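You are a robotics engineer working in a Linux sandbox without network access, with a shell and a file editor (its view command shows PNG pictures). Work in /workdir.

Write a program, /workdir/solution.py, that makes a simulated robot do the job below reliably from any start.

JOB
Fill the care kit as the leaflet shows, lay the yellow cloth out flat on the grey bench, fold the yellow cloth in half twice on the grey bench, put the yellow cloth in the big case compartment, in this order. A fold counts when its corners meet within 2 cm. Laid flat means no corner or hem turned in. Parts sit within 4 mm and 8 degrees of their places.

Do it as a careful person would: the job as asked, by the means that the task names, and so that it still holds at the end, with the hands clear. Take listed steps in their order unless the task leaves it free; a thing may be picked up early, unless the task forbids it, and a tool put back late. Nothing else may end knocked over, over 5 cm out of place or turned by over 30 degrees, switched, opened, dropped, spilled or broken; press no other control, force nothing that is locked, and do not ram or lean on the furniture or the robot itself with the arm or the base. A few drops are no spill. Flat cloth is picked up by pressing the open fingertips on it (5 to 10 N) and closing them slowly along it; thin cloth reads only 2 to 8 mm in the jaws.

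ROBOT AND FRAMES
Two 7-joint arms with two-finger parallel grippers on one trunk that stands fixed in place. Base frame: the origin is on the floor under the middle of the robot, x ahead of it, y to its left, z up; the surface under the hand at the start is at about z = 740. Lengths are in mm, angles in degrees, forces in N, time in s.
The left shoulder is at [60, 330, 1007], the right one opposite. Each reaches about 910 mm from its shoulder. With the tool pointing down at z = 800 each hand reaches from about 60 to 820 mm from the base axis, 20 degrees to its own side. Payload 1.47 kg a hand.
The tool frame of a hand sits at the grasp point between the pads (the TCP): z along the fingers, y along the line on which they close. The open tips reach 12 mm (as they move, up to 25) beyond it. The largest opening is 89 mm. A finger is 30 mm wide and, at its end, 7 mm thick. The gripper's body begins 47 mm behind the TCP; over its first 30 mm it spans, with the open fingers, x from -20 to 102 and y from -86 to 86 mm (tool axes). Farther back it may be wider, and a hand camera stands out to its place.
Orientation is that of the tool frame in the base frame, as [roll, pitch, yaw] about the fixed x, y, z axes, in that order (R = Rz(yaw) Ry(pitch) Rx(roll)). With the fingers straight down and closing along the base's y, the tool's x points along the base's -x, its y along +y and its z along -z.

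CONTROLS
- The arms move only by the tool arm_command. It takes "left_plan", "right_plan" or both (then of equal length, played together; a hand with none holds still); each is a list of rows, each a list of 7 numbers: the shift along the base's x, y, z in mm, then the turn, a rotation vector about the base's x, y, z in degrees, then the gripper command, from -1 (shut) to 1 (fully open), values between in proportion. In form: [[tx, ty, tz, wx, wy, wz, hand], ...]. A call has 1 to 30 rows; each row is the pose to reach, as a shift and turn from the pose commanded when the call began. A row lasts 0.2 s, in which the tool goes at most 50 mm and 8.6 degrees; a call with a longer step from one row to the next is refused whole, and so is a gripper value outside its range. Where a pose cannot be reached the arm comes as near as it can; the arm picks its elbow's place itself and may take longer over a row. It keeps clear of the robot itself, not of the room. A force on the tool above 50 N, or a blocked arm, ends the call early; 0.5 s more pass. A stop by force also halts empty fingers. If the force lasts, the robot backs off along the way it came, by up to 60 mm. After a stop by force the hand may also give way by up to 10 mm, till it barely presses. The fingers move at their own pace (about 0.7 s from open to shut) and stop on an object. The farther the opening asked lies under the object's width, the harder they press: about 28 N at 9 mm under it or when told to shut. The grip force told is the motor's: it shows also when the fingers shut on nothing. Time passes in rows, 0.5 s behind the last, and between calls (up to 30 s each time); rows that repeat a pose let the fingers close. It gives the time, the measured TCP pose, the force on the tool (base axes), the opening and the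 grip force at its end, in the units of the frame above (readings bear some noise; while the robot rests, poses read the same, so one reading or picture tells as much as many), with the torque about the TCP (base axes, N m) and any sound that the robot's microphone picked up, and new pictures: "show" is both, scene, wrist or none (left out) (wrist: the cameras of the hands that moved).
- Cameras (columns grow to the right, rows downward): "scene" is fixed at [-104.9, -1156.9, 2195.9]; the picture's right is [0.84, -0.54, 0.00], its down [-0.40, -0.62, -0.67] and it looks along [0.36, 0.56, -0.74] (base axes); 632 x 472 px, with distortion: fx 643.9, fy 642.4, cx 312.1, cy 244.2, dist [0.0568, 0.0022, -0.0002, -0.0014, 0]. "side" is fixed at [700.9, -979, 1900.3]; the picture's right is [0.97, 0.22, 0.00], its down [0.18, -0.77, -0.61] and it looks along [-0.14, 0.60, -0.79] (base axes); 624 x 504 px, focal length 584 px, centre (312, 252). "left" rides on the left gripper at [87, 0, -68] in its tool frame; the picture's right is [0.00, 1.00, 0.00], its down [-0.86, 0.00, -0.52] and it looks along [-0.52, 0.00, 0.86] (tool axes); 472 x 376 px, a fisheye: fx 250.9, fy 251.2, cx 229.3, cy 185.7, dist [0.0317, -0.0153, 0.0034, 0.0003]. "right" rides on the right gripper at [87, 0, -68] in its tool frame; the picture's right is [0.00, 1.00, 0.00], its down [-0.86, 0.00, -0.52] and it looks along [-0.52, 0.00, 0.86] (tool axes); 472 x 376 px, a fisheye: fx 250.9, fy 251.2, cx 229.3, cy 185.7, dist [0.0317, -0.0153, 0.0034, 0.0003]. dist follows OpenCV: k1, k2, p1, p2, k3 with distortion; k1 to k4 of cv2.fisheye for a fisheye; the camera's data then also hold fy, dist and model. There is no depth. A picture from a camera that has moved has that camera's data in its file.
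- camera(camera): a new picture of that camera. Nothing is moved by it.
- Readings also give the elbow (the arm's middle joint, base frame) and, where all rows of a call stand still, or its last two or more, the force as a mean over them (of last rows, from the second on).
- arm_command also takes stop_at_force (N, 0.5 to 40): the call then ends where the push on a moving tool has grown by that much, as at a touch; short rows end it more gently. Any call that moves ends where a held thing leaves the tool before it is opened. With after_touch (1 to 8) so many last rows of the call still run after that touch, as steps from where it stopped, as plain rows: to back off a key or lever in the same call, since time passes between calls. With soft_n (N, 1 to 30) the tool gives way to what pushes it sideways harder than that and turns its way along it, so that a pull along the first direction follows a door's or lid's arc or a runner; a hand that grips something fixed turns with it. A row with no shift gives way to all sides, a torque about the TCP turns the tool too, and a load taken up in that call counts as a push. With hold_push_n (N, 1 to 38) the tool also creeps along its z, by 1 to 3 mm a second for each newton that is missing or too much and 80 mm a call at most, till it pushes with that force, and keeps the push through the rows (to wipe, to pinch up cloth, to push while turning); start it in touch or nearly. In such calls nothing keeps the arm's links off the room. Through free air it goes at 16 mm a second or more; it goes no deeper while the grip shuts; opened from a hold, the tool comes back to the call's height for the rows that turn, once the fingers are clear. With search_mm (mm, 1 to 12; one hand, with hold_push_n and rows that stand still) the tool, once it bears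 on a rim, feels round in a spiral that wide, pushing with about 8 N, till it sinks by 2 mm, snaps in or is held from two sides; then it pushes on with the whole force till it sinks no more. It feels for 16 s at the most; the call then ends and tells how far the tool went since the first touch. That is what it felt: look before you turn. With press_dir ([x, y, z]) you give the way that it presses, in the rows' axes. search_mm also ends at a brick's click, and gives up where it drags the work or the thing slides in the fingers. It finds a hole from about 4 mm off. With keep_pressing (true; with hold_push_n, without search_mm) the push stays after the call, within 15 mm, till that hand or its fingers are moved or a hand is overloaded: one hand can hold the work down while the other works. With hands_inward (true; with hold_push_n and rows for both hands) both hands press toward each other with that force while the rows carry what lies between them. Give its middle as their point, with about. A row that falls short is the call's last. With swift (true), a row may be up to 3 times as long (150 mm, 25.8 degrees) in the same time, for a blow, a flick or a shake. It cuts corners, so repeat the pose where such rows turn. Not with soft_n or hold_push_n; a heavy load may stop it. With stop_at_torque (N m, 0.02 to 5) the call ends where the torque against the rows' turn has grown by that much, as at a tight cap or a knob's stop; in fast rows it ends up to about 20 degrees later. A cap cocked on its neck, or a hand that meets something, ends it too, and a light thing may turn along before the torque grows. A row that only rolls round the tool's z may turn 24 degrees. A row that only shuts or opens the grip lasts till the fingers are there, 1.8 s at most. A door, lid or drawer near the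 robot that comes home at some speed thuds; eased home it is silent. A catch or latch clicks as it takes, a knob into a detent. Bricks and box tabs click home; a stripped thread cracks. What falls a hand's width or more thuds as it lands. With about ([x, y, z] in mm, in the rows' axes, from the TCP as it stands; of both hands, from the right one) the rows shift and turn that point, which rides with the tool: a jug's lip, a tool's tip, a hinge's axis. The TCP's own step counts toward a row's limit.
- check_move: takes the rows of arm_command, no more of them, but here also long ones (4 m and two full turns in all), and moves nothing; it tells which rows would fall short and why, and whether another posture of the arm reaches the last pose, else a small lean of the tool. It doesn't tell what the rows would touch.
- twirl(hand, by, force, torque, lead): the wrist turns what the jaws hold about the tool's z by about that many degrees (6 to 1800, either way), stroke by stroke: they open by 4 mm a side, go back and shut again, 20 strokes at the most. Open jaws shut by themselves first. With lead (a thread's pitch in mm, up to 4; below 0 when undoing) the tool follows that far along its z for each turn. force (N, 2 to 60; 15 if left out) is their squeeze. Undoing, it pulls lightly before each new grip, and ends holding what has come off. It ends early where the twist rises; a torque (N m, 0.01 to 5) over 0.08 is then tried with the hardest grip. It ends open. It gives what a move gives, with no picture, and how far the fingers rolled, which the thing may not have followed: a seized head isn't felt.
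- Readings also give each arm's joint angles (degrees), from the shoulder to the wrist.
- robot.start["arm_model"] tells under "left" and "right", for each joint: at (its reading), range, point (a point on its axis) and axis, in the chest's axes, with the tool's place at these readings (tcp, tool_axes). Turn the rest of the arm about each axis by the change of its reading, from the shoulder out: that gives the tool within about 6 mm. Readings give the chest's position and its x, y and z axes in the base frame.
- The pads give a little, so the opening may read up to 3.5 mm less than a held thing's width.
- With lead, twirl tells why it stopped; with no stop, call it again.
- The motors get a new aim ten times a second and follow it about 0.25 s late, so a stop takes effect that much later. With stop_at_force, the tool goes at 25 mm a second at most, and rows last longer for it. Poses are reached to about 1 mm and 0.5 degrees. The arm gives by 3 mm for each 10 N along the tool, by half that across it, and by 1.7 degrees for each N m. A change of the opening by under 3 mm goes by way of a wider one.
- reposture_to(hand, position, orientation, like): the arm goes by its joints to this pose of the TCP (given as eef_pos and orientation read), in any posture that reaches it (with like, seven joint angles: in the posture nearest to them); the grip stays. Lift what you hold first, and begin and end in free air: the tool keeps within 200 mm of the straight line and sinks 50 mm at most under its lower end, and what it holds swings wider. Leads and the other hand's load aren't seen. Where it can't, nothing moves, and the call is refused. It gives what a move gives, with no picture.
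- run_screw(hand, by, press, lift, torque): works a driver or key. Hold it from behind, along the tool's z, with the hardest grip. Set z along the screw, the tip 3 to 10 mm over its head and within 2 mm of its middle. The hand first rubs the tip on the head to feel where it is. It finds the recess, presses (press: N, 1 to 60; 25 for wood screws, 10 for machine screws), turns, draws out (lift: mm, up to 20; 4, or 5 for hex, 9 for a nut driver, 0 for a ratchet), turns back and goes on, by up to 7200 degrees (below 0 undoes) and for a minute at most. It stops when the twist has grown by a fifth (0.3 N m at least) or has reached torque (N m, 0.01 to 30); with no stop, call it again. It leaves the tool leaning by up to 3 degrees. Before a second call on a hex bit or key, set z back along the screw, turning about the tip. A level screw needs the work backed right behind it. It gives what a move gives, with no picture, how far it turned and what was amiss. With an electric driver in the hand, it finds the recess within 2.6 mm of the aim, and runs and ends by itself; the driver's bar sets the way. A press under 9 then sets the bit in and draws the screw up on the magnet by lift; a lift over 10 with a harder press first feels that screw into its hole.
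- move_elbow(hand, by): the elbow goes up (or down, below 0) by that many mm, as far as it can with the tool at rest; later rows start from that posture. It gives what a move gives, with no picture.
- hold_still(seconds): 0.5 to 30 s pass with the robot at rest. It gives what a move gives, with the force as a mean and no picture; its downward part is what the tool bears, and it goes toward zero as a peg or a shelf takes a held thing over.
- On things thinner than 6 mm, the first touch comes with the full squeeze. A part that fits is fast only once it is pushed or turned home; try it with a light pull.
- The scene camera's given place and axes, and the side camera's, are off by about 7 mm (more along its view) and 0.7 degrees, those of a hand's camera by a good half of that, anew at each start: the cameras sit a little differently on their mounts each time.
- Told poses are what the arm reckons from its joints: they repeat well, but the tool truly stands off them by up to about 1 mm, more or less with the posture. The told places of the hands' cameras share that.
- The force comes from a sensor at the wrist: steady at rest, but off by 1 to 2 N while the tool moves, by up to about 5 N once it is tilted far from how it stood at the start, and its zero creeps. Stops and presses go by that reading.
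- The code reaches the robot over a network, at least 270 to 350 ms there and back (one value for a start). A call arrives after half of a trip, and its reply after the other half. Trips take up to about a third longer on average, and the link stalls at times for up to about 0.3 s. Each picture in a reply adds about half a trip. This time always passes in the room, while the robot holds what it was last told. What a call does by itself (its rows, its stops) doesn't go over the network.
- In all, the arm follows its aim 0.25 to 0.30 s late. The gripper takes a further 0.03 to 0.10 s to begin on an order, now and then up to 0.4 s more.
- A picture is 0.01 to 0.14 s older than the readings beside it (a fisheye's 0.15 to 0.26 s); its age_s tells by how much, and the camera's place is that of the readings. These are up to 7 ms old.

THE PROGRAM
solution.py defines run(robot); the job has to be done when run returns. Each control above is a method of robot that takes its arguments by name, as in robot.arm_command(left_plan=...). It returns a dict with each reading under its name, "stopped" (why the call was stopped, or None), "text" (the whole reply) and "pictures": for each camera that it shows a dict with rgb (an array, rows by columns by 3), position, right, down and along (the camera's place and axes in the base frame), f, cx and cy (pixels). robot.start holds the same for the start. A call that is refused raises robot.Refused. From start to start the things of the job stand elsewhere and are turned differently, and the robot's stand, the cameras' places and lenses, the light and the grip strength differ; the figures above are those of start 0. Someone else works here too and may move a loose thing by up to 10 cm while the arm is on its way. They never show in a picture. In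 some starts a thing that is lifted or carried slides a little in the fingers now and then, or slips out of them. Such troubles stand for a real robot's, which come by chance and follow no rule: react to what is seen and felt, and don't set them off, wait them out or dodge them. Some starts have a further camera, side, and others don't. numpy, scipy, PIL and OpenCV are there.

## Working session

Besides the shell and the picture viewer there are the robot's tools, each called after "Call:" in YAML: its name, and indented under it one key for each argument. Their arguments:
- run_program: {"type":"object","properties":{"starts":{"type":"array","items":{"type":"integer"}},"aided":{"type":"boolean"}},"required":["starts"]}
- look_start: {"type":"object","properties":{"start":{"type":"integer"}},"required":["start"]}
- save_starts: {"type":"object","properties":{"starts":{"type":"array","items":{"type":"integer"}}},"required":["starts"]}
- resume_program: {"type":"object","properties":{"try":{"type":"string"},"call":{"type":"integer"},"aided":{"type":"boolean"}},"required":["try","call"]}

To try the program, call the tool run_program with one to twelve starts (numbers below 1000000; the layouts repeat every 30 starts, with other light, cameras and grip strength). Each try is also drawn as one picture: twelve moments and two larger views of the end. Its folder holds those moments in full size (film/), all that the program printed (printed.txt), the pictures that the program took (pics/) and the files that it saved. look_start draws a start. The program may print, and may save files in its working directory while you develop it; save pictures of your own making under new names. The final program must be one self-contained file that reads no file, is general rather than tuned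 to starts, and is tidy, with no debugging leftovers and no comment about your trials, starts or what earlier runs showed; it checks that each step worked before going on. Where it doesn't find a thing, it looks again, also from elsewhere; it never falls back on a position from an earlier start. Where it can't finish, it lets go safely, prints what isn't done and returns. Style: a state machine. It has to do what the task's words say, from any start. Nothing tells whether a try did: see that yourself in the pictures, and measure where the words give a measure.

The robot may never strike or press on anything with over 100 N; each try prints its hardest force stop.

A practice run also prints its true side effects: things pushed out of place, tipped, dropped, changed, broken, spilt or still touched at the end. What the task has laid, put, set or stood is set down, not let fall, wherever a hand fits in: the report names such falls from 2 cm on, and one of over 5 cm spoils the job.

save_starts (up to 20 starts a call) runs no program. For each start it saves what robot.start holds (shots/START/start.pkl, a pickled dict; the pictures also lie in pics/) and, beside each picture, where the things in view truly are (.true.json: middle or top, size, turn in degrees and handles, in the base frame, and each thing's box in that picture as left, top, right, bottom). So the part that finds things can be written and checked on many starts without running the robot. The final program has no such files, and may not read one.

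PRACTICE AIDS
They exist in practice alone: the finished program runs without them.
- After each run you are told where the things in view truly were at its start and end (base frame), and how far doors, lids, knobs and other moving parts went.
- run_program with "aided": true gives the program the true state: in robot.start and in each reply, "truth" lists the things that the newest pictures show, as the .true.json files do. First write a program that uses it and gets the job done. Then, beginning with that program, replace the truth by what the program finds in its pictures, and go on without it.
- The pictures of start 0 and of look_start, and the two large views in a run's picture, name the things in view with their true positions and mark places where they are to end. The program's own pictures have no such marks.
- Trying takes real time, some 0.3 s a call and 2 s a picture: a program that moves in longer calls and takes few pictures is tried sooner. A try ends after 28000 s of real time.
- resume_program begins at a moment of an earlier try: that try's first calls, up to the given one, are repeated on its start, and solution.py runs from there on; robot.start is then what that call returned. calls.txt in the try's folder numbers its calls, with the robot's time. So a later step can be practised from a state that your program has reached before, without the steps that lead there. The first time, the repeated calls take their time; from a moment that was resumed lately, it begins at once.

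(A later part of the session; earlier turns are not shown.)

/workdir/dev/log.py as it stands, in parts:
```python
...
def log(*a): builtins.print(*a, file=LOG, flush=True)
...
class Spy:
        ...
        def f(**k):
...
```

```bash
cd /workdir; cat > dev/f.sh <<'EOF'
f() { grep -v "camera " runs/$1/log.txt | sed 's/arm_com *//; s/ j7 -*[0-9]*//; s/ F\[[^]]*\]//; s/ cpu.*//; s/stopped in row/st/; s/the force on the tool changed.*/force/' | cut -c1-${W:-170}; }
EOF
. dev/f.sh; f 036_start18 | grep -B7 -m1 "met something"; f 036_start18 | grep -B22 -A1 -m1 "could not be measured";  f 036_start18 | grep -E "> find_case|sits_right wax"; echo ---17; W=260 f 036_start17 | grep -B9 -A3 -m1 "PRINT set_aside: the right hand fell"; echo ---28; W=260 f 036_start28 | grep -B10 -A3 -m1 "PRINT seat_part: the right hand fell"
```

```text
STATE choose_move
   > choose_move wax tin seat_part grip [ 0.  0. 23.] pitch 0 open 67 from [ 564.9 -124.6  765. ] t0 [157.   0.  -0.] to [ 332. -377.  783.] [100.  -0.   0.]
STATE take_part
  #21 [52.0 r11] R [565.4, -125.3, 879.6] y157 w68.0 
     fit wax tin [ 0.5 -0.1 -0. ] [-0. -0.  0.] share 0.67 trust 0.63
  #23 [54.5 r4] R [565.2, -124.7, 803.2] y157 w68.0 
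  #24 [56.1 r3] R [565.2, -124.1, 796.9] y157 w68.0 st 4 (right hand): force
PRINT take_part: the fingers met something above the wax tin
  #138 [273.1 r6] R [472.0, -323.4, 822.8] y-154 w23.6 st 5 (right hand): force
  #139 [288.0 r52] R [463.4, -322.1, 811.7] y-153 w23.6 
  #140 [290.1 r6] R [463.3, -322.2, 811.9] y-153 w29.6 
  #141 [291.7 r3] R [461.9, -321.1, 877.4] y-152 w29.6 
     fit paint bottle [-3.4  2.9  0.5] [-0.6 -0.5 -0. ] share 0.46 trust 0.46
   > sits_right paint bottle True [ 472.9 -321.8  794.9] t0 TRUE [464.0, -322.0, 795.0] t0
STATE choose_move
   > choose_move paint bottle seat_part grip [ 0.  0. 14.] pitch 0 open 37 from [ 474.7 -579.7  765. ] t0 [148.   0.   0.] to [ 472. -321.  795.] [-154.   -0.    0.]
STATE check_kit
  #143 [296.7 r8] R [394.1, -338.7, 924.1] y90 w88.3 
  #145 [301.1 r6] R [382.0, -349.9, 925.6] y-180 w88.3 
   > sits_right wax tin False [ 333.3 -377.   782.9] t0 TRUE [325.0, -376.0, 783.0] t0
   > sits_right round sponge False [ 402.9 -379.6  784.9] t0 TRUE [396.0, -380.0, 785.0] t0
   > sits_right oil bottle False [ 462.3 -379.3  807.9] t0 TRUE [455.0, -381.0, 808.0] t0
   > sits_right saddle brush False [ 348.  -316.4  786.4] t0 TRUE [340.0, -316.0, 786.0] t0
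   > sits_right grease tub False [ 425.3 -318.   787.9] t0 TRUE [419.0, -318.0, 788.0] t0
   > sits_right paint bottle False [ 472.9 -321.8  794.9] t0 TRUE [464.0, -322.0, 795.0] t0
STATE find_case
  #147 [305.8 r7] R [470.7, -372.6, 1077.3] y90 w88.3 
  #149 [308.9 r6] R [405.3, -352.8, 894.3] y92 w88.3 
  #151 [313.2 r8] R [386.8, -375.6, 894.9] y-178 w88.3 
  #153 [317.6 r5] R [407.8, -395.8, 895.4] y-88 w88.3 
PRINT find_case: the case could not be measured
STATE recover_kit
   > find_case [ 392.4 -250.   782. ] 0.36 [-0.46  1.99 -1.21 -0.44  0.13 -0.17] TRUE [393.0, -250.0, 767.0] t0
   > sits_right wax tin True [ 330.8 -376.7  783. ] t0 TRUE [331.0, -376.0, 783.0] t0
   > sits_right wax tin False [ 333.3 -377.   782.9] t0 TRUE [325.0, -376.0, 783.0] t0
   > sits_right wax tin False [ 325.5 -395.4  782.9] t0 TRUE [325.0, -376.0, 783.0] t0
   > sits_right wax tin False [ 325.5 -395.4  782.9] t0 TRUE [325.0, -376.0, 783.0] t0
   > sits_right wax tin False [ 325.5 -395.4  782.9] t0 TRUE [325.0, -376.0, 783.0] t0
   > sits_right wax tin False [ 325.5 -395.4  782.9] t0 TRUE [325.0, -376.0, 783.0] t0
   > sits_right wax tin False [ 325.5 -395.4  782.9] t0 TRUE [325.0, -376.0, 783.0] t0
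   > sits_right wax tin False [ 325.5 -395.4  782.9] t0 TRUE [325.0, -376.0, 783.0] t0
   > sits_right wax tin False [ 325.5 -395.4  782.9] t0 TRUE [325.0, -376.0, 783.0] t0
   > sits_right wax tin False [ 325.5 -395.4  782.9] t0 TRUE [325.0, -376.0, 783.0] t0
   > sits_right wax tin False [ 325.5 -395.4  782.9] t0 TRUE [325.0, -376.0, 783.0] t0
   > sits_right wax tin False [ 325.5 -395.4  782.9] t0 TRUE [325.0, -376.0, 783.0] t0
   > sits_right wax tin False [ 325.5 -395.4  782.9] t0 TRUE [325.0, -376.0, 783.0] t0
   > sits_right wax tin False [ 325.5 -395.4  782.9] t0 TRUE [325.0, -376.0, 783.0] t0
---17
STATE set_aside
  #93 [210.9 r12] R [521.3, -681.3, 799.3] y45 w35.1 
     fit grease tub [-0.6 -0.4 -2.8] [ 0.2 -0.2 -0. ] share 0.85 trust 0.85
     fit grease tub [-0.4 -0.2  0.9] [ 0.3 -0.2 -0. ] share 0.86 trust 0.86
     fit grease tub [-0.1  0.1  4.5] [ 0.4 -0.3 -0. ] share 0.88 trust 0.88
     fit grease tub [0.7 0.7 1. ] [-2.1  2.   0. ] share 0.40 trust 0.40
     fit grease tub [-0.4 -0.2 -0.1] [-8.1  8.1  0. ] share 0.87 trust 0.87
   > see_load [ 1.   0.1 13.6] planned [ 0.   0.  10.6] [ 520.5 -681.9  785.7] t0 TRUE [520.0, -682.0, 787.0] t0
  #95 [212.8 r5] R [526.3, -685.4, 797.0] y45 w35.1 
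PRINT set_aside: the right hand fell short
STATE recover_kit
  #96 [217.8 r16] R [576.7, -471.8, 796.5] y-178 w35.1 
PRINT recover_kit: the right hand fell short
---28
STATE seat_part
  #139 [301.6 r5] R [472.3, -422.0, 840.1] y-157 w20.8 
     fit paint bottle [ 0.7  0.4 -1.4] [-1.4  3.2  0. ] share 0.41 trust 0.14
     fit paint bottle [0.9 0.5 0.3] [ 1.6 -3.4 -0. ] share 0.42 trust 0.21
     fit paint bottle [-1.8 -0.7  0.3] [ 2.2 -5.2 -0. ] share 0.40 trust 0.20
     fit paint bottle [-1.3 -0.4  0.1] [ 2.  -4.7  0. ] share 0.39 trust 0.11
     fit paint bottle [-0.3  0.   0.3] [ 3.2 -7.8  0. ] share 0.46 trust 0.16
   > see_load [ 1.2 -0.4 16.2] planned [ 0.   0.  14.3] [ 473.8 -420.9  824. ] t4 TRUE [473.0, -422.0, 807.0] t2
     fit case [-0.2  3.5 -0. ] [0.  0.  0.6] share 0.41 
  #141 [303.6 r6] R [473.7, -420.6, 839.6] y-156 w20.8 
PRINT seat_part: the right hand fell short
STATE recover_kit
  #142 [307.4 r12] R [617.8, -210.7, 810.6] y123 w20.8 
PRINT recover_kit: the right hand fell short
```

```bash
cd /workdir; grep -E "^  #(9[3-7]) " runs/036_start17/log.txt | cut -c1-330; grep -E "^  #(13[6-9]|14[0-3]) " runs/036_start28/log.txt | cut -c1-330; grep -E "^ *(9[3-6])\b" runs/036_start17/calls.txt | cut -c1-400; . dev/f.sh; f 036_start18 | grep -B18 "^  #139"; f 036_start18 | grep -A12 "^  #24 " | cut -c1-700 | tail -4;  W=700 f 036_start18 | grep -m2 "> find_parts"
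```

```text
  #93 [210.9 r12] arm_com   R [521.3, -681.3, 799.3] y45 j7 92 w35.1 F[0.1, 0.2, 0.0] 
  #94 [None r4] camera right shot28 
  #95 [212.8 r5] arm_com   R [526.3, -685.4, 797.0] y45 j7 93 w35.1 F[-3.1, 1.9, 21.8] 
  #96 [217.8 r16] arm_com   R [576.7, -471.8, 796.5] y-178 j7 -7 w35.1 F[-0.1, 0.1, -0.4] 
  #97 [219.3 r4] arm_com   R [581.5, -476.2, 813.8] y-178 j7 -10 w35.1 F[0.0, 0.1, -0.3] 
  #136 [284.5 r5] arm_com   R [473.0, -421.9, 828.0] y-156 j7 -34 w20.8 F[0.4, 0.1, 0.1] stopped in row 2 (right hand): the force on the tool changed by as much as 
  #137 [298.9 r48] arm_com   R [462.8, -419.7, 828.5] y-155 j7 -36 w20.8 F[3.7, -5.5, 6.8] 
  #138 [300.0 r4] arm_com   R [459.5, -415.5, 838.3] y-155 j7 -39 w20.8 F[0.4, 0.3, -0.5] 
  #139 [301.6 r5] arm_com   R [472.3, -422.0, 840.1] y-157 j7 -36 w20.8 F[0.4, 0.0, 1.3] 
  #140 [None r2] camera right shot40 
  #141 [303.6 r6] arm_com   R [473.7, -420.6, 839.6] y-156 j7 -42 w20.8 F[-6.3, -1.3, 26.7] 
  #142 [307.4 r12] arm_com   R [617.8, -210.7, 810.6] y123 j7 87 w20.8 F[-1.4, -0.9, 2.5] 
  #143 [308.7 r3] arm_com   R [620.6, -212.3, 822.5] y123 j7 86 w20.8 F[0.1, 0.6, 0.0] 
93 210.9 s arm_command
94 211.3 s camera
95 212.8 s arm_command
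96 217.8 s arm_command
STATE take_part
  #129 [257.9 r8] R [474.8, -580.3, 880.0] y147 w36.5 
     fit paint bottle [-0.6  0.   0. ] [ 0.  0. -0.] share 0.76 trust 0.76
  #131 [260.0 r4] R [474.4, -579.2, 821.1] y148 w36.5 
  #132 [263.1 r7] R [473.4, -580.0, 778.8] y147 w36.5 
  #133 [264.6 r4] R [473.4, -579.9, 778.8] y147 w23.6 
  #134 [266.2 r5] R [474.1, -580.1, 811.6] y147 w23.6 
STATE seat_part
  #135 [269.3 r10] R [471.5, -320.1, 839.1] y-154 w23.6 
     fit paint bottle [1.8 0.9 0.8] [ 2.5 -5.1  0. ] share 0.26 trust 0.26
     fit paint bottle [ 0.6  0.2 -0.3] [-0.5  1.  -0. ] share 0.52 trust 0.52
     fit paint bottle [-0.2 -0.1  2.7] [-0.2  0.3 -0. ] share 0.45 trust 0.45
     fit paint bottle [-0.6 -0.4 -2.6] [ 1.9 -3.9 -0. ] share 0.26 trust 0.26
     fit paint bottle [-0.8 -0.4  1.1] [-2.2  4.5 -0. ] share 0.48 trust 0.48
   > see_load [ 1.   0.  18.1] planned [ 0.   0.  14.3] [ 472.4 -319.8  821. ] t1 TRUE [472.0, -320.0, 822.0] t0
     fit case [ 0.7 -0.6 -0. ] [0. 0. 0.] share 0.96 
  #137 [271.2 r4] R [471.3, -323.5, 829.0] y-154 w23.6 
  #138 [273.1 r6] R [472.0, -323.4, 822.8] y-154 w23.6 st 5 (right hand): force
  #139 [288.0 r52] R [463.4, -322.1, 811.7] y-153 w23.6 
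  #31 [69.6 r5] R [582.3, -388.5, 980.6] y70 w88.7 
  #33 [75.3 r7] R [582.5, -344.2, 980.9] y-128 w88.7 
  #34 [78.0 r5] R [582.2, -329.7, 980.5] y-70 w88.7 
  #36 [81.1 r4] R [580.9, -109.3, 980.2] y-70 w88.7 
   > find_parts ['wax tin [ 564.9 -124.6  765. ] t0 TRUE [565.0, -125.0, 765.0] t0', 'round sponge [ 577.1 -223.1  767. ] t0 TRUE [577.0, -224.0, 767.0] t0', 'oil bottle [ 633.6 -203.1  790. ] t0 TRUE [634.0, -204.0, 790.0] t0', 'saddle brush [ 572.6 -314.3  768.5] t0 TRUE [572.0, -315.0, 768.0] t0', 'grease tub [ 610.2 -471.6  758. ] t0 TRUE [609.0, -473.0, 758.0] t0', 'paint bottle [593.7 -21.5 751.4] t90 TRUE [594.0, -21.0, 752.0] t90']
   > find_parts ['wax tin [ 556.5 -164.4  765. ] t0 TRUE [556.0, -165.0, 765.0] t0', 'round sponge [ 577.  -223.4  767. ] t0 TRUE [577.0, -224.0, 767.0] t0', 'oil bottle [ 633.7 -203.   790. ] t0 TRUE [634.0, -204.0, 790.0] t0', 'saddle brush [ 572.5 -314.4  768.5] t0 TRUE [572.0, -315.0, 768.0] t0', 'grease tub [ 609.5 -471.3  758. ] t0 TRUE [609.0, -473.0, 758.0] t0', 'paint bottle [593.7 -21.6 751.7] t90 TRUE [594.0, -21.0, 752.0] t90']
```

```bash
cd /workdir; ls; ls src dev; wc -l src/*.py dev/*.py; ls runs | tail -20; cat mk
```

```text
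dev
mk
pics
runs
shots
solution.py
src
start0
v
dev:
base.py
c.py
camu.py
e1.py
e10.py
e11.py
e12.py
e13.py
e14.py
e15.py
e16.py
e17.py
e18.py
e19.py
e2.py
e20.py
e3.py
e4.py
e5.py
e6.py
e7.py
e8.py
e9.py
env.py
f.sh
found.pkl
kitonly.py
lay.py
log.py
mock.py
mock2.py
mont.py
prof.py
shots.py
spy.py
sub.py
sum.py
sv.py
trail.py
truth.py

src:
a_geometry.py
b_motion.py
c_vision.py
d_things.py
e_grips.py
g_worker.py
h_kit.py
z_run.py
   115 src/a_geometry.py
   167 src/b_motion.py
   205 src/c_vision.py
   288 src/d_things.py
   139 src/e_grips.py
    74 src/g_worker.py
   268 src/h_kit.py
    17 src/z_run.py
    95 dev/base.py
    98 dev/c.py
    20 dev/camu.py
    24 dev/e1.py
    15 dev/e10.py
    29 dev/e11.py
    37 dev/e12.py
    52 dev/e13.py
    71 dev/e14.py
    17 dev/e15.py
    64 dev/e16.py
    28 dev/e17.py
    25 dev/e18.py
    29 dev/e19.py
    13 dev/e2.py
    37 dev/e20.py
    42 dev/e3.py
    22 dev/e4.py
    23 dev/e5.py
   111 dev/e6.py
    17 dev/e7.py
    17 dev/e8.py
    32 dev/e9.py
    45 dev/env.py
     3 dev/kitonly.py
    20 dev/lay.py
    34 dev/log.py
    37 dev/mock.py
    49 dev/mock2.py
    16 dev/mont.py
    39 dev/prof.py
    23 dev/shots.py
    35 dev/spy.py
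     9 dev/sub.py
    10 dev/sum.py
    10 dev/sv.py
     8 dev/trail.py
     6 dev/truth.py
  2535 total
035_start2
035_start20
035_start23
035_start28
035_start3
035_start6
035_start7
035_start8
036_start0
036_start1
036_start10
036_start15
036_start17
036_start18
036_start20
036_start21
036_start23
036_start25
036_start28
036_start8
#!/bin/sh
# ./mk [dev files to insert before the run loop]
extra=""; for n in "$@"; do extra="$extra dev/$n.py"; done
cat src/[a-y]_*.py dev/log.py $extra src/z_run.py dev/spy.py > solution.py
```

```bash
cd /workdir; cat src/a_geometry.py src/b_motion.py
```

```text
import time
from collections import Counter
from dataclasses import dataclass
from itertools import product

import cv2
import numpy as np
from scipy import ndimage, optimize
from scipy.spatial.transform import Rotation

# Lengths are in mm, angles in degrees, forces in N; places are in the base frame.
BENCH_Z = 740.0
HANDS = ("left", "right")
UP = np.array([0.0, 0.0, 1.0])
FULLY_OPEN = 88.8
HOVER_Z = BENCH_Z + 140


class Trouble(Exception):
    """A step did not work; the state that began it decides what comes next."""


# ------------------------------------------------------------------ geometry

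def vec(*parts):
    return np.hstack(parts).astype(float)


def norm(v):
    return np.linalg.norm(v, axis=-1)


def unit(v):
    v = np.asarray(v, float)
    return v / np.maximum(norm(v), 1e-9)[..., None]


def turn(rotation_vector):
    return Rotation.from_rotvec(rotation_vector, degrees=True).as_matrix()


def turn_vector(matrix):
    return Rotation.from_matrix(matrix).as_rotvec(degrees=True)


def swing(a, b):
    """The shortest turn that takes direction a to direction b."""
    axis = np.cross(a, b)
    return turn(unit(axis) * np.degrees(np.arctan2(norm(axis), np.dot(a, b))))


def angle_between(a, b):
    return np.degrees(np.arccos(np.clip(np.sum(unit(a) * unit(b), axis=-1), -1, 1)))


def bearing(v):
    return np.degrees(np.arctan2(v[1], v[0]))


def toward(angle):
    return np.array([np.cos(np.radians(angle)), np.sin(np.radians(angle))])


def wrap(angle, period=360.0):
    return (angle + period / 2) % period - period / 2


def down(yaw, lean=(0.0, 0.0)):
    """Tool axes with the fingers down. The camera rides on the side opposite to the yaw's
    direction; the fingertips are swung along the level vector lean by its length in degrees."""
    return turn([lean[1], -lean[0], 0]) @ turn([0, 0, yaw]) @ np.diag([-1.0, 1.0, -1.0])


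def yaw_and_lean(axes):
    lean = swing(-UP, axes[:, 2])
    about = turn_vector(lean)
    return bearing(-(lean.T @ axes)[:, 0]), np.array([-about[1], about[0]])


class Pose:
    """A place with axes; pose(points) takes a thing's own points to the frame in which it stands."""

    def __init__(self, place=(0, 0, 0), axes=np.eye(3)):
        self.place, self.axes = np.array(place, float), np.array(axes, float)

    def __call__(self, points):
        return np.asarray(points, float) @ self.axes.T + self.place

    def __matmul__(self, other):
        return Pose(self(other.place), self.axes @ other.axes)

    def __iter__(self):
        return iter((self.place, self.axes))

    def own(self, points):
        return (np.asarray(points, float) - self.place) @ self.axes

    def inverse(self):
        return Pose(self.own([0, 0, 0]), self.axes.T)

    def raised(self, by):
        return Pose(self.place + by * UP, self.axes)

    def moved(self, change):
        """Shifted by change[:3] and turned about its place by the rotation vector change[3:]."""
        return Pose(self.place + change[:3], turn(change[3:]) @ self.axes)


def level_pose(x, y, z, yaw):
    return Pose([x, y, z], turn([0, 0, yaw]))


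def tip_reach(opening):
    """How far the fingertips stand out beyond the TCP."""
    return float(np.interp(opening, [0, 15, 30, 50, 70, 89], [25.0, 25.5, 25.1, 23.2, 19.1, 12.5]))


# ---------------------------------------------------------------------- arms

class ArmModel:
    """Kinematics of one arm, to tell beforehand what it can reach."""

    def __init__(self, start, hand):
        model = start["arm_model"][hand]
        chest, axes = np.array(start["chest position"]), np.array(start["chest axes"]).T
        self.at = np.array(model["at"])
        self.low, self.high = np.array(model["range"]).T
        self.points = chest + np.array(model["point"]) @ axes.T
        self.axes = np.array(model["axis"]) @ axes.T
        self.tcp = chest + axes @ model["tcp"]
        self.tool = axes @ np.array(model["tool_axes"]).T
        self.shoulder = self.points[0]
        self.side = 1.0 if hand == "left" else -1.0

    def forward(self, joints):
        """The TCP, the tool's axes, and each joint's point and axis."""
        total, shift, points, axes = np.eye(3), np.zeros(3), [], []
        for point, axis, own in zip(self.points, self.axes, turn(self.axes * (joints - self.at)[:, None])):
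            points.append(total @ point + shift)
            axes.append(total @ axis)
            total = total @ own
            shift = points[-1] - total @ point
        return total @ self.tcp + shift, total @ self.tool, np.array(points), np.array(axes)

    def solve(self, place, tool, joints, margin=4.0):
        """Joint angles near the given ones for a pose, with the elbow kept up; None if out of reach."""
        joints = np.array(joints, float)
        for _ in range(40):
            tcp, now, points, axes = self.forward(joints)
            miss = vec((place - tcp) / 5, turn_vector(tool @ now.T))
            if norm(miss) < 0.2:
                return joints
            jacobian = np.vstack([np.cross(axes, tcp - points).T * np.radians(1) / 5, axes.T])
            inverse = jacobian.T @ np.linalg.inv(jacobian @ jacobian.T + 0.02 * np.eye(6))
            step = inverse @ miss
            joints = np.clip(joints + step * min(1.0, 20 / np.abs(step).max()), self.low + margin, self.high - margin)
        return None

    def heading(self, place):
        return bearing(place[:2] - self.shoulder[:2])

    def posture(self, place, tool):
        """The elbow-up posture for a pose, or None."""
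        wrist = place - 247 * tool[:, 2]
        twist = (yaw_and_lean(tool)[0] - self.heading(wrist)) % 360
        seed = [-self.side * self.heading(wrist), 10, 0, 100, 0, 70, self.side * np.clip(twist - 180, -165, 165)]
        return self.solve(place, tool, seed)


class Arms:
    """Moves the hands through absolute poses and keeps the newest readings."""

    def __init__(self, robot):
        self.robot = robot
        self.readings = robot.start
        self.model = {hand: ArmModel(robot.start, hand) for hand in HANDS}
        self.asked = {hand: FULLY_OPEN if self.opening(hand) > 85 else 0.0 for hand in HANDS}

    def place(self, hand):
        return np.array(self.readings[hand + "_eef_pos"], float)

    def tool(self, hand):
        return Rotation.from_euler("xyz", self.readings[hand + "_orientation"], degrees=True).as_matrix()

    def pose(self, hand):
        return Pose(self.place(hand), self.tool(hand))

    def opening(self, hand):
        return self.readings[hand + "_width"]

    def force(self, hand):
        return np.array(self.readings[hand + "_force"], float)

    def joints(self, hand):
        return np.array(self.readings[hand + "_joint angles"], float)

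    def call(self, control, **arguments):
        try:
            reply = getattr(self.robot, control)(**arguments)
        except self.robot.Refused as refusal:
            raise Trouble(f"{control} was refused: {refusal}")
        if "left_eef_pos" in reply:
            self.readings = reply
        return reply

    def grip_value(self, hand):
        return float(np.clip(2 * self.asked[hand] / FULLY_OPEN - 1, -1, 1))

    def present_pose(self, hand):
        """Place, yaw and lean, the yaw counted as the last joint is wound."""
        model, place, tool = self.model[hand], self.place(hand), self.tool(hand)
        yaw, lean = yaw_and_lean(tool)
        wound = model.heading(place - 247 * tool[:, 2]) + 180 + model.side * self.joints(hand)[6]
        return vec(place, wound + wrap(yaw - wound), lean)

    def wound_pose(self, hand, place, tool, before):
        """The same for a pose to come: the yaw is wound so that the last joint stays in its range."""
        if tool is None:
            return vec(place, before[3:])
        yaw, lean = yaw_and_lean(tool)
        heading = self.model[hand].heading(np.asarray(place) - 247 * tool[:, 2])
        near = before[3] + wrap(yaw - before[3])
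        return vec(place, near if -12 < near - heading < 372 else heading + (yaw - heading) % 360, lean)

    def move(self, step=45.0, wait=0, turn_step=8.0, **options):
        """Takes left and/or right through lists of (place, tool axes or None), leg by leg together.
        Returns why it stopped early, or None."""
        legs = {hand: options.pop(hand) for hand in HANDS if hand in options}
        poses = {hand: [self.present_pose(hand)] for hand in legs}
        for leg in zip(*legs.values()):
            ends = {hand: self.wound_pose(hand, *goal, poses[hand][-1]) for hand, goal in zip(legs, leg)}
            changes = [ends[hand] - poses[hand][-1] for hand in legs]
            count = int(np.ceil(max(max(norm(c[:3]) / step, (abs(c[3]) + norm(c[4:])) / turn_step, 1) for c in changes)))
            for hand in legs:
                poses[hand] += list(np.linspace(poses[hand][-1], ends[hand], count + 1)[1:])
        todo = {hand: poses[hand][1:] + poses[hand][-1:] * wait for hand in legs}
        while any(todo.values()):
            plans = {hand: self.rows_for(hand, todo[hand][:30]) for hand in legs}
            count = min(len(rows) for rows in plans.values())
            reply = self.call("arm_command", **{hand + "_plan": plans[hand][:count] for hand in legs}, **options)
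            if reply["stopped"]:
                return reply["stopped"]
            for hand in legs:
                if norm(self.place(hand) - todo[hand][count - 1][:3]) > 12 or f"{hand} hand out of reach" in reply["text"]:
                    return f"the {hand} hand fell short"
                todo[hand] = todo[hand][count:]
        return None

    def rows_for(self, hand, poses):
        place, tool, yaw = self.place(hand), self.tool(hand), self.present_pose(hand)[3]
        rows = []
        for pose in poses:
            if abs(pose[3] - yaw) > 165:
                break
            rows.append([*map(float, pose[:3] - place), *map(float, turn_vector(down(pose[3], pose[4:]) @ tool.T)),
                         self.grip_value(hand)])
        return rows

    def go(self, **legs_and_options):
        """Like move, for ways that have to be gone to their end."""
        stopped = self.move(**legs_and_options)
        if stopped:
            raise Trouble(stopped)

    def set_fingers(self, openings, steps=1, lead_in=0, **options):
        """Brings the fingers of some hands to these openings in some even steps, with the arms at rest."""
        plans = {}
        for hand, opening in openings.items():
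            first = self.asked[hand] if self.asked[hand] > self.opening(hand) - 2 else self.opening(hand)
            plans[hand + "_plan"] = [[0] * 6 + [self.grip_value(hand)]] * lead_in
            for self.asked[hand] in np.linspace(first, opening, steps + 1)[1:]:
                plans[hand + "_plan"].append([0] * 6 + [self.grip_value(hand)])
            plans[hand + "_plan"].append([0] * 6 + [self.grip_value(hand)])
        return self.call("arm_command", **plans, **options)

    def reposture(self, hand, place, tool):
        """Brings an arm into its elbow-up posture; both ends have to lie in free air."""
        like = self.model[hand].posture(place, tool)
        if like is None:
            raise Trouble(f"the {hand} arm has no posture for {np.round(place)}")
        self.call("reposture_to", hand=hand, position=list(map(float, place)), like=list(map(float, like)),
                  orientation=list(map(float, Rotation.from_matrix(tool).as_euler("xyz", degrees=True))))
```

```bash
cd /workdir; cat src/g_worker.py src/z_run.py
```

```text
# -------------------------------------------------------------------- worker

def eye(target, yaw, height, slant):
    """The tool pose from which a hand's camera sees a target from that height, slanting along the yaw."""
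    axes = down(yaw, toward(yaw) * (slant - 31))
    camera = vec(target) + vec(-toward(yaw) * height * np.tan(np.radians(slant - 8)), height)
    return Pose(camera - axes @ [87, 0, -68], axes)


PARKED = {"left": Pose([400, 330, 1050], down(270)), "right": Pose([400, -400, 1050], down(90))}


class Worker:
    """What the robot knows of the bench, and the ways of looking and moving that all states share."""

    def __init__(self, robot):
        self.arms = Arms(robot)
        self.cameras = {hand: Camera() for hand in HANDS}
        self.case = self.board = self.leaflet = None
        self.furniture = Ground()
        self.loose = {}
        self.seated = []
        self.move = self.in_hand = None

    def standing(self):
        """The parts that are not in a hand, with their poses."""
        return {**self.loose, **{part: self.case @ part.seat() for part in self.seated}}

    def room(self, hand="right", without=None):
        ground = self.furniture
        for part, pose in self.standing().items():
            if part is not without:
                ground = ground.with_points(pose(part.shell))
        return Room(ground, self.arms.model[hand])

    def view(self, hand):
        picture = self.arms.call("camera", camera=hand)["pictures"][hand]
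        return View(picture, self.cameras[hand], self.arms.pose(hand), self.arms.opening(hand))

    def look(self, hand, poses):
        """Views from those of the poses that the arm reaches."""
        views, room = [], self.room(hand)
        for pose in poses:
            if room.reaches(pose):
                self.travel(hand, pose, room)
                views.append(self.view(hand))
        return views

    def travel(self, hand, goal, room=None):
        """Goes to a pose, rising on the way as far as the hand and its load need to clear everything."""
        arms, ground = self.arms, (room or self.room(hand)).wide
        points = np.vstack(hand_points(arms.opening(hand), arms.asked[hand]))
        if self.in_hand and self.in_hand[0] == hand:
            points = np.vstack([points, self.in_hand[1](self.move.part.rims)])
        first = arms.present_pose(hand)
        change = arms.wound_pose(hand, *goal, first) - first
        count = int(max(norm(change[:3]) / 30, (abs(change[3]) + norm(change[4:])) / 7.5)) + 2
        poses = [Pose(pose[:3], down(pose[3], pose[4:])) for pose in np.linspace(first, first + change, count)]
        lack = np.array([14 - ground.clearance(pose(points)).min() for pose in poses])
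        lifts = np.max(lack - 25 * np.maximum(abs(np.arange(count) - np.c_[:count]) - 1, 0), 1, initial=0)
        arms.go(**{hand: [pose.raised(lift) for pose, lift in zip(poses, lifts)][int(lifts[0] == 0):] + [goal]})

    def feel_along(self, hand, goal, force=4.0, step=2.5):
        """Goes slowly to a pose, or till the hand meets something; returns how far it then is from it."""
        self.arms.move(**{hand: [goal]}, step=step, stop_at_force=force)
        return norm(self.arms.place(hand) - goal.place)

    def back_off(self, hand, by):
        self.arms.go(**{hand: [self.arms.pose(hand) @ Pose([0, 0, -by])]}, step=20)

    def rise(self, hand, by):
        self.arms.go(**{hand: [self.arms.pose(hand).raised(by)]}, step=20)


# ------------------------------------------------------------ the state machine

def run(robot):
    job = ClothStates(robot)
    state, visits, troubles = job.get_ready, Counter(), Counter()
    while state:
        visits[state.__name__] += 1
        if visits[state.__name__] > 20 or max(troubles.values(), default=0) >= 4:
            return job.give_up(state.__name__)
        try:
            state = state()
        except Trouble as trouble:
            print(f"{state.__name__}: {trouble}")
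            troubles[str(trouble)] += 1
            state = job.recover_kit
```

```bash
cd /workdir; cat src/h_kit.py
```

```text
# ------------------------------------------------------- states: the care kit

class KitStates(Worker):
    """Each state does one step, checks it and returns the next state."""
    FREE_SPOTS = [(80, -330), (-20, -280), (180, -350), (40, 270), (-40, 270), (140, 320)]
    HANDOVER = vec(430, 0, 930)

    def get_ready(self):
        self.arms.go(left=[(PARKED["left"].place, None)])
        for hand in HANDS:
            self.arms.reposture(hand, *PARKED[hand])
        return self.find_case

    def find_case(self):
        """Finds the case, then measures it from several sides, which also tells how the camera sits."""
        shape = Case(self.seated)
        for y in (-360, -120, -560, 100):
            views = self.look("right", [eye((470, y, 760), 90, 400, 20)])
            case, score = shape.seek(views, rectangle(150, 800, y - 350, y + 350, 765, 10), self.case)
            if score > 0.45:
                break
        else:
            raise Trouble("the case is not in sight")
        yaw = bearing(case.axes[:, 0])
        views += self.look("right", [eye(case([0, -100, 0]), yaw + side, 230 if self.in_hand else 190, 25) for side in (90, 180, 270)])
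        on_rim = near(case, [50, 50, 0.05], [0.03, 0.03, 20])
        case, _ = fit_to_edges(shape, case, views, on_rim, (14, 8), remount=True)
        self.case = case
        for view in views:
            self.hide_parts(view)
        shape.open_pockets = [part for part in PARTS if part not in self.seated]
        self.case, share = fit_to_edges(shape, case, views, on_rim, (4, 2, 2), remount=True)
        if share < 0.45:
            raise Trouble("the case could not be measured")
        self.board = self.board or self.case @ Pose([72, 0, -30])
        if self.leaflet:
            self.furniture = furnished(self.board, self.case, self.leaflet)
        return self.seat_part if self.in_hand else self.find_parts

    def hide_parts(self, view):
        for part in self.seated:
            view.hide((self.case @ part.seat())(part.rims[part.rims[:, 2] > 6 - part.half_height]))
        if self.in_hand:
            view.hide((view.hand_pose @ self.in_hand[1])(self.move.part.rims))

    def find_parts(self):
        """Looks over the board for the parts that are not seated, and farther afield for any that is missing."""
        self.arms.asked["right"] = FULLY_OPEN
        wanted, found, views = [part for part in PARTS if part not in self.seated], {}, []
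        for spots in ([(128, 110), (128, -110)], [(-70, 200), (-70, -220)], [(200, 280), (200, -300)]):
            targets = [self.board(vec(spot, 8)) for spot in spots]
            sights = [eye(target, 290, 290, 30) for target in targets] + [eye(target, 70, 290, 30) for target in targets[::-1]]
            views += self.look("right", sights if self.arms.present_pose("right")[3] > 180 else sights[::-1])
            self.leaflet = self.leaflet or Leaflet().seek(views, self.board @ Pose([258, 0, -12]))[0]
            self.furniture = furnished(self.board, self.case, self.leaflet)
            points = self.board(np.mgrid[-220:380:7, -420:380:7, -4:80:12].reshape(3, -1).T)
            points = points[self.furniture.clearance(points) > 4]
            for part in wanted:
                if part not in found:
                    pose, trust = part.seek(views, points, self.furniture)
                    if trust > 0.48:
                        found[part] = part.settled(pose, self.furniture)
                    elif self.sits_right(part, views):
                        self.seated.append(part)
            self.loose, wanted = found, [part for part in wanted if part not in self.seated]
            if len(found) == len(wanted):
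                break
        return self.choose_move

    def choose_move(self):
        """Plans for the next part of the leaflet: into its pocket if that can be done in one go,
        else to a better place or stance; if no grip fits, a neighbour is moved away."""
        due = next((part for part in PARTS if part not in self.seated), None)
        if due is None:
            return self.check_kit
        if due not in self.loose:
            raise Trouble(f"the {due.name} is not in sight")
        room, pose = self.room(without=due), self.loose[due]
        move = plan_move(due, grips_on(due), pose, turned_ways(due, self.case @ due.seat()), room, 30)
        if move:
            self.move, self.seat_in_case, self.carry_on = move, self.case.inverse() @ move.goal, self.seat_part
            return self.take_part
        distances = {part: norm(other.place - pose.place) for part, other in self.loose.items()}
        for part in sorted(distances, key=distances.get):
            move, self.carry_on = self.plan_detour(part) if distances[part] < 130 else (None, None)
            if move:
                self.move = move
                return self.take_part
        raise Trouble(f"no grip fits the {due.name}")

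    def free_stances(self, part, room, stances, spots=FREE_SPOTS):
        """The part with these axes on the free spots of the bench."""
        places = [vec(self.board(vec(x - 72, y, 0))[:2], BENCH_Z) for x, y in spots]
        places = [place for place in places if room.ground.clearance(place + rectangle(-60, 60, -60, 60, 1, 6)).min() > 0]
        return [Pose(place - UP * (part.rims @ axes[2]).min(), axes) for place in places for axes in stances]

    def plan_detour(self, part):
        """A move that leaves a part upright on a free spot, or at least nearer to that, and the state that ends it."""
        room, pose = self.room(without=part), self.loose[part]
        upright = turn(np.outer(range(0, 360, 15), UP))
        if part.stretch and part.tilt(pose) > 55:
            rolls, roll = ((90, -90), -45) if part.tilt(pose) < 135 else ((180,), -135)
            goals = [Pose(self.HANDOVER, turn([0, 0, yaw]) @ turn([roll, 0, 0])) for yaw in (0, -30, 30)]
            goals = [way for goal in goals for way in turned_ways(part, goal)]
            return plan_move(part, end_grips_on(part, rolls), pose, goals, room, 55), self.hand_over
        lying = [axes @ turn([0, pitch, 0]) for axes in upright[::3] for pitch in (90, -90)]
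        for stances in (upright, lying)[:1 if part.stretch else 2]:
            move = plan_move(part, grips_on(part, -1 if part.tilt(pose) > 130 else 1), pose, self.free_stances(part, room, stances), room, 75)
            if move:
                return move, self.set_aside
        return None, None

    def take_part(self):
        """Checks from close by that the part is still there, grips it and lifts it."""
        arms, move, part = self.arms, self.move, self.move.part
        arms.asked["right"] = move.opening
        self.travel("right", backed_off(move.start @ move.grip, HOVER_Z))
        view = self.view("right")
        pose, share = fit_to_edges(part, move.start, [view], part.resting_doubt(move.start))
        if share < 0.42:
            raise Trouble(f"the {part.name} is no longer where it was seen")
        grasp = pose @ move.grip
        depth = tip_reach(move.opening) - move.grip.own(part.rims)[:, 2].min()
        arms.go(right=[backed_off(grasp, HOVER_Z - 15), grasp @ Pose([0, 0, -depth - 6])], step=20)
        if self.feel_along("right", grasp, step=4) > 4:
            raise Trouble(f"the fingers met something above the {part.name}")
        self.grip_part("right", pose)
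        del self.loose[part]
        arms.go(right=[arms.pose("right").raised(8) @ Pose([0, 0, -25])], step=10)
        return self.carry_on

    def grip_part(self, hand, pose):
        """Shuts the fingers on the part at that pose, which brings it to their middle."""
        part = self.move.part
        held = part.squeezed(self.arms.pose(hand).inverse() @ pose)
        self.arms.set_fingers({hand: 0})
        if not -8 < self.arms.opening(hand) - width_in(part, held.inverse()) < 3:
            raise Trouble(f"the fingers did not close on the {part.name}")
        self.in_hand = hand, held

    def see_load(self, view):
        """Measures how the part sits in the fingers, where it may have slid or swung."""
        (hand, held), part, tool = self.in_hand, self.move.part, view.hand_pose
        fits = []
        for sag, pitch, handicap in ((0, 0, 0), (4, 0, 0.1), (8, 0, 0.15), (3, 12, 0.15), (3, -12, 0.15)):
            start = (tool @ held.moved(vec(0, 0, 0, 0, pitch, 0))).raised(-sag)
            pose, share = fit_to_edges(part, start, [view], near(start, [3, 0.3, 2], [0.5, 6, 1], tool.axes))
            fits.append((share - handicap, pose))
        share, pose = max(fits, key=lambda fit: fit[0])
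        if share > 0.3:
            self.in_hand = hand, tool.inverse() @ pose

    def holding(self, pose):
        """The tool's pose that gives the part in hand this pose."""
        return pose @ self.in_hand[1].inverse()

    def seat_part(self):
        """Lines the part up over its pocket by sight, and feels it down to the pocket's floor."""
        arms, part, shape = self.arms, self.move.part, Case()
        shape.open_pockets = [other for other in PARTS if other not in self.seated]
        self.travel("right", self.holding(self.case @ self.seat_in_case).raised(30))
        view = self.view("right")
        self.see_load(view)
        self.hide_parts(view)
        case, share = fit_to_edges(shape, self.case, [view], near(self.case, [4, 4, 0.05], [0.03, 0.03, 0.7]), (6, 3, 2))
        if share < 0.4:
            self.rise("right", 50)
            return self.find_case
        self.case = case
        home = self.holding(self.case @ self.seat_in_case)
        arms.go(right=[home.raised(22), home.raised(16)], step=10)
        self.feel_along("right", home.raised(-1.5), step=2)
        if arms.place("right")[2] > home.place[2] + 7:
            arms.call("arm_command", right_plan=[[0] * 6 + [-1]] * 3, hold_push_n=6, search_mm=4, press_dir=[0, 0, -1])
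        if arms.place("right")[2] > home.place[2] + 7:
            self.rise("right", 15)
            return self.seat_part
        self.release("right")
        self.seated.append(part)
        if not self.sits_right(part, [self.view("right")]):
            return self.check_kit
        return self.choose_move

    def release(self, hand):
        part, held = self.move.part, self.in_hand[1]
        pose = self.arms.pose(hand) @ held
        self.arms.set_fingers({hand: width_in(part, held.inverse()) + 7})
        self.in_hand = None
        self.rise(hand, 70)
        return pose

    def sits_right(self, part, views):
        seat = self.case @ part.seat()
        pose, share = fit_to_edges(part, seat, views, near(seat, 1.5, 2))
        return share > 0.38 and norm(pose.place - seat.place) < 5.5 and part.tilt(pose) < 7

    def put_down(self, hand, goal):
        """Lowers the part in hand till it stands, and lets go of it."""
        self.travel(hand, self.holding(goal).raised(30))
        if hand == "right":
            self.see_load(self.view(hand))
        self.arms.go(**{hand: [self.holding(goal).raised(8)]}, step=10)
        self.feel_along(hand, self.holding(goal).raised(-8), step=2)
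        self.loose[self.move.part] = self.move.part.settled(self.release(hand), self.furniture)

    def set_aside(self):
        self.put_down("right", self.move.goal)
        return self.choose_move

    def hand_over(self):
        """Passes the brush to the left hand, which sets it down a quarter turn nearer to upright."""
        arms, part = self.arms, self.move.part
        self.travel("right", self.holding(self.move.goal))
        self.see_load(self.view("right"))
        right = arms.pose("right")
        pose = right @ self.in_hand[1]
        length = pose.axes[:, 0] * np.sign(pose.axes[0, 0])
        fingers = max(np.vstack([pose.axes.T[1:], -pose.axes.T[1:]]), key=lambda side: side @ [0, -1, -1])
        end = pose.place - length * END_GRIP * np.sign((right.place - pose.place) @ length)
        left = Pose(end - 21 * fingers, np.c_[length, np.cross(fingers, length), fingers])
        held, room = left.inverse() @ pose, self.room("left")
        stances = [down(yaw) @ held.axes for yaw in (225, 270)]
        goals = self.free_stances(part, room, stances, [spot for spot in self.FREE_SPOTS if spot[1] > 0])
        goals = [goal for goal in goals if room.reaches(goal @ held.inverse())]
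        arms.asked["left"] = width_in(part, held.inverse()) + 16
        if not goals or gap_between(left, arms.asked["left"], right, arms.opening("right")) < 1:
            raise Trouble("there is no room to pass the brush over")
        self.travel("left", left @ Pose([0, 0, -110]))
        arms.go(left=[left @ Pose([0, 0, -28])], step=20)
        if self.feel_along("left", left, step=4) > 4:
            self.back_off("left", 100)
            raise Trouble("the left hand met something at the brush")
        self.grip_part("left", pose)
        self.move.start = goals[0]
        arms.set_fingers({"right": arms.opening("right") + 14})
        self.back_off("right", 100)
        self.travel("right", PARKED["right"])
        self.put_down("left", goals[0])
        self.travel("left", PARKED["left"])
        return self.choose_move

    def check_kit(self):
        """Looks into the case from two sides; a part that does not sit in its pocket is looked for again."""
        self.arms.asked["right"] = FULLY_OPEN
        yaw = bearing(self.case.axes[:, 0])
        views = self.look("right", [eye(self.case([0, -100, 0]), yaw + side, 220, 25) for side in (90, 180)])
        count, self.seated = len(self.seated), [part for part in self.seated if self.sits_right(part, views)]
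        if len(self.seated) < count:
            return self.find_case
        return self.choose_move if count < len(PARTS) else self.find_cloth

    def recover_kit(self):
        """Puts back what is still held, brings the hands clear and looks anew."""
        arms = self.arms
        if self.in_hand and arms.opening(self.in_hand[0]) > 8:
            self.put_down(self.in_hand[0], self.move.start)
        self.in_hand = None
        for hand in HANDS:
            if arms.place(hand)[2] < HOVER_Z - 10:
                arms.set_fingers({hand: max(self.move.opening, arms.opening(hand))})
                arms.go(**{hand: [backed_off(arms.pose(hand), HOVER_Z)]}, step=20)
        for hand in HANDS:
            if norm(arms.place(hand) - PARKED[hand].place) > 20:
                arms.move(**{hand: [arms.pose(hand).raised(max(BENCH_Z + 220 - arms.place(hand)[2], 0))]})
                arms.reposture(hand, *PARKED[hand])
        return self.find_parts if self.case else self.get_ready
```

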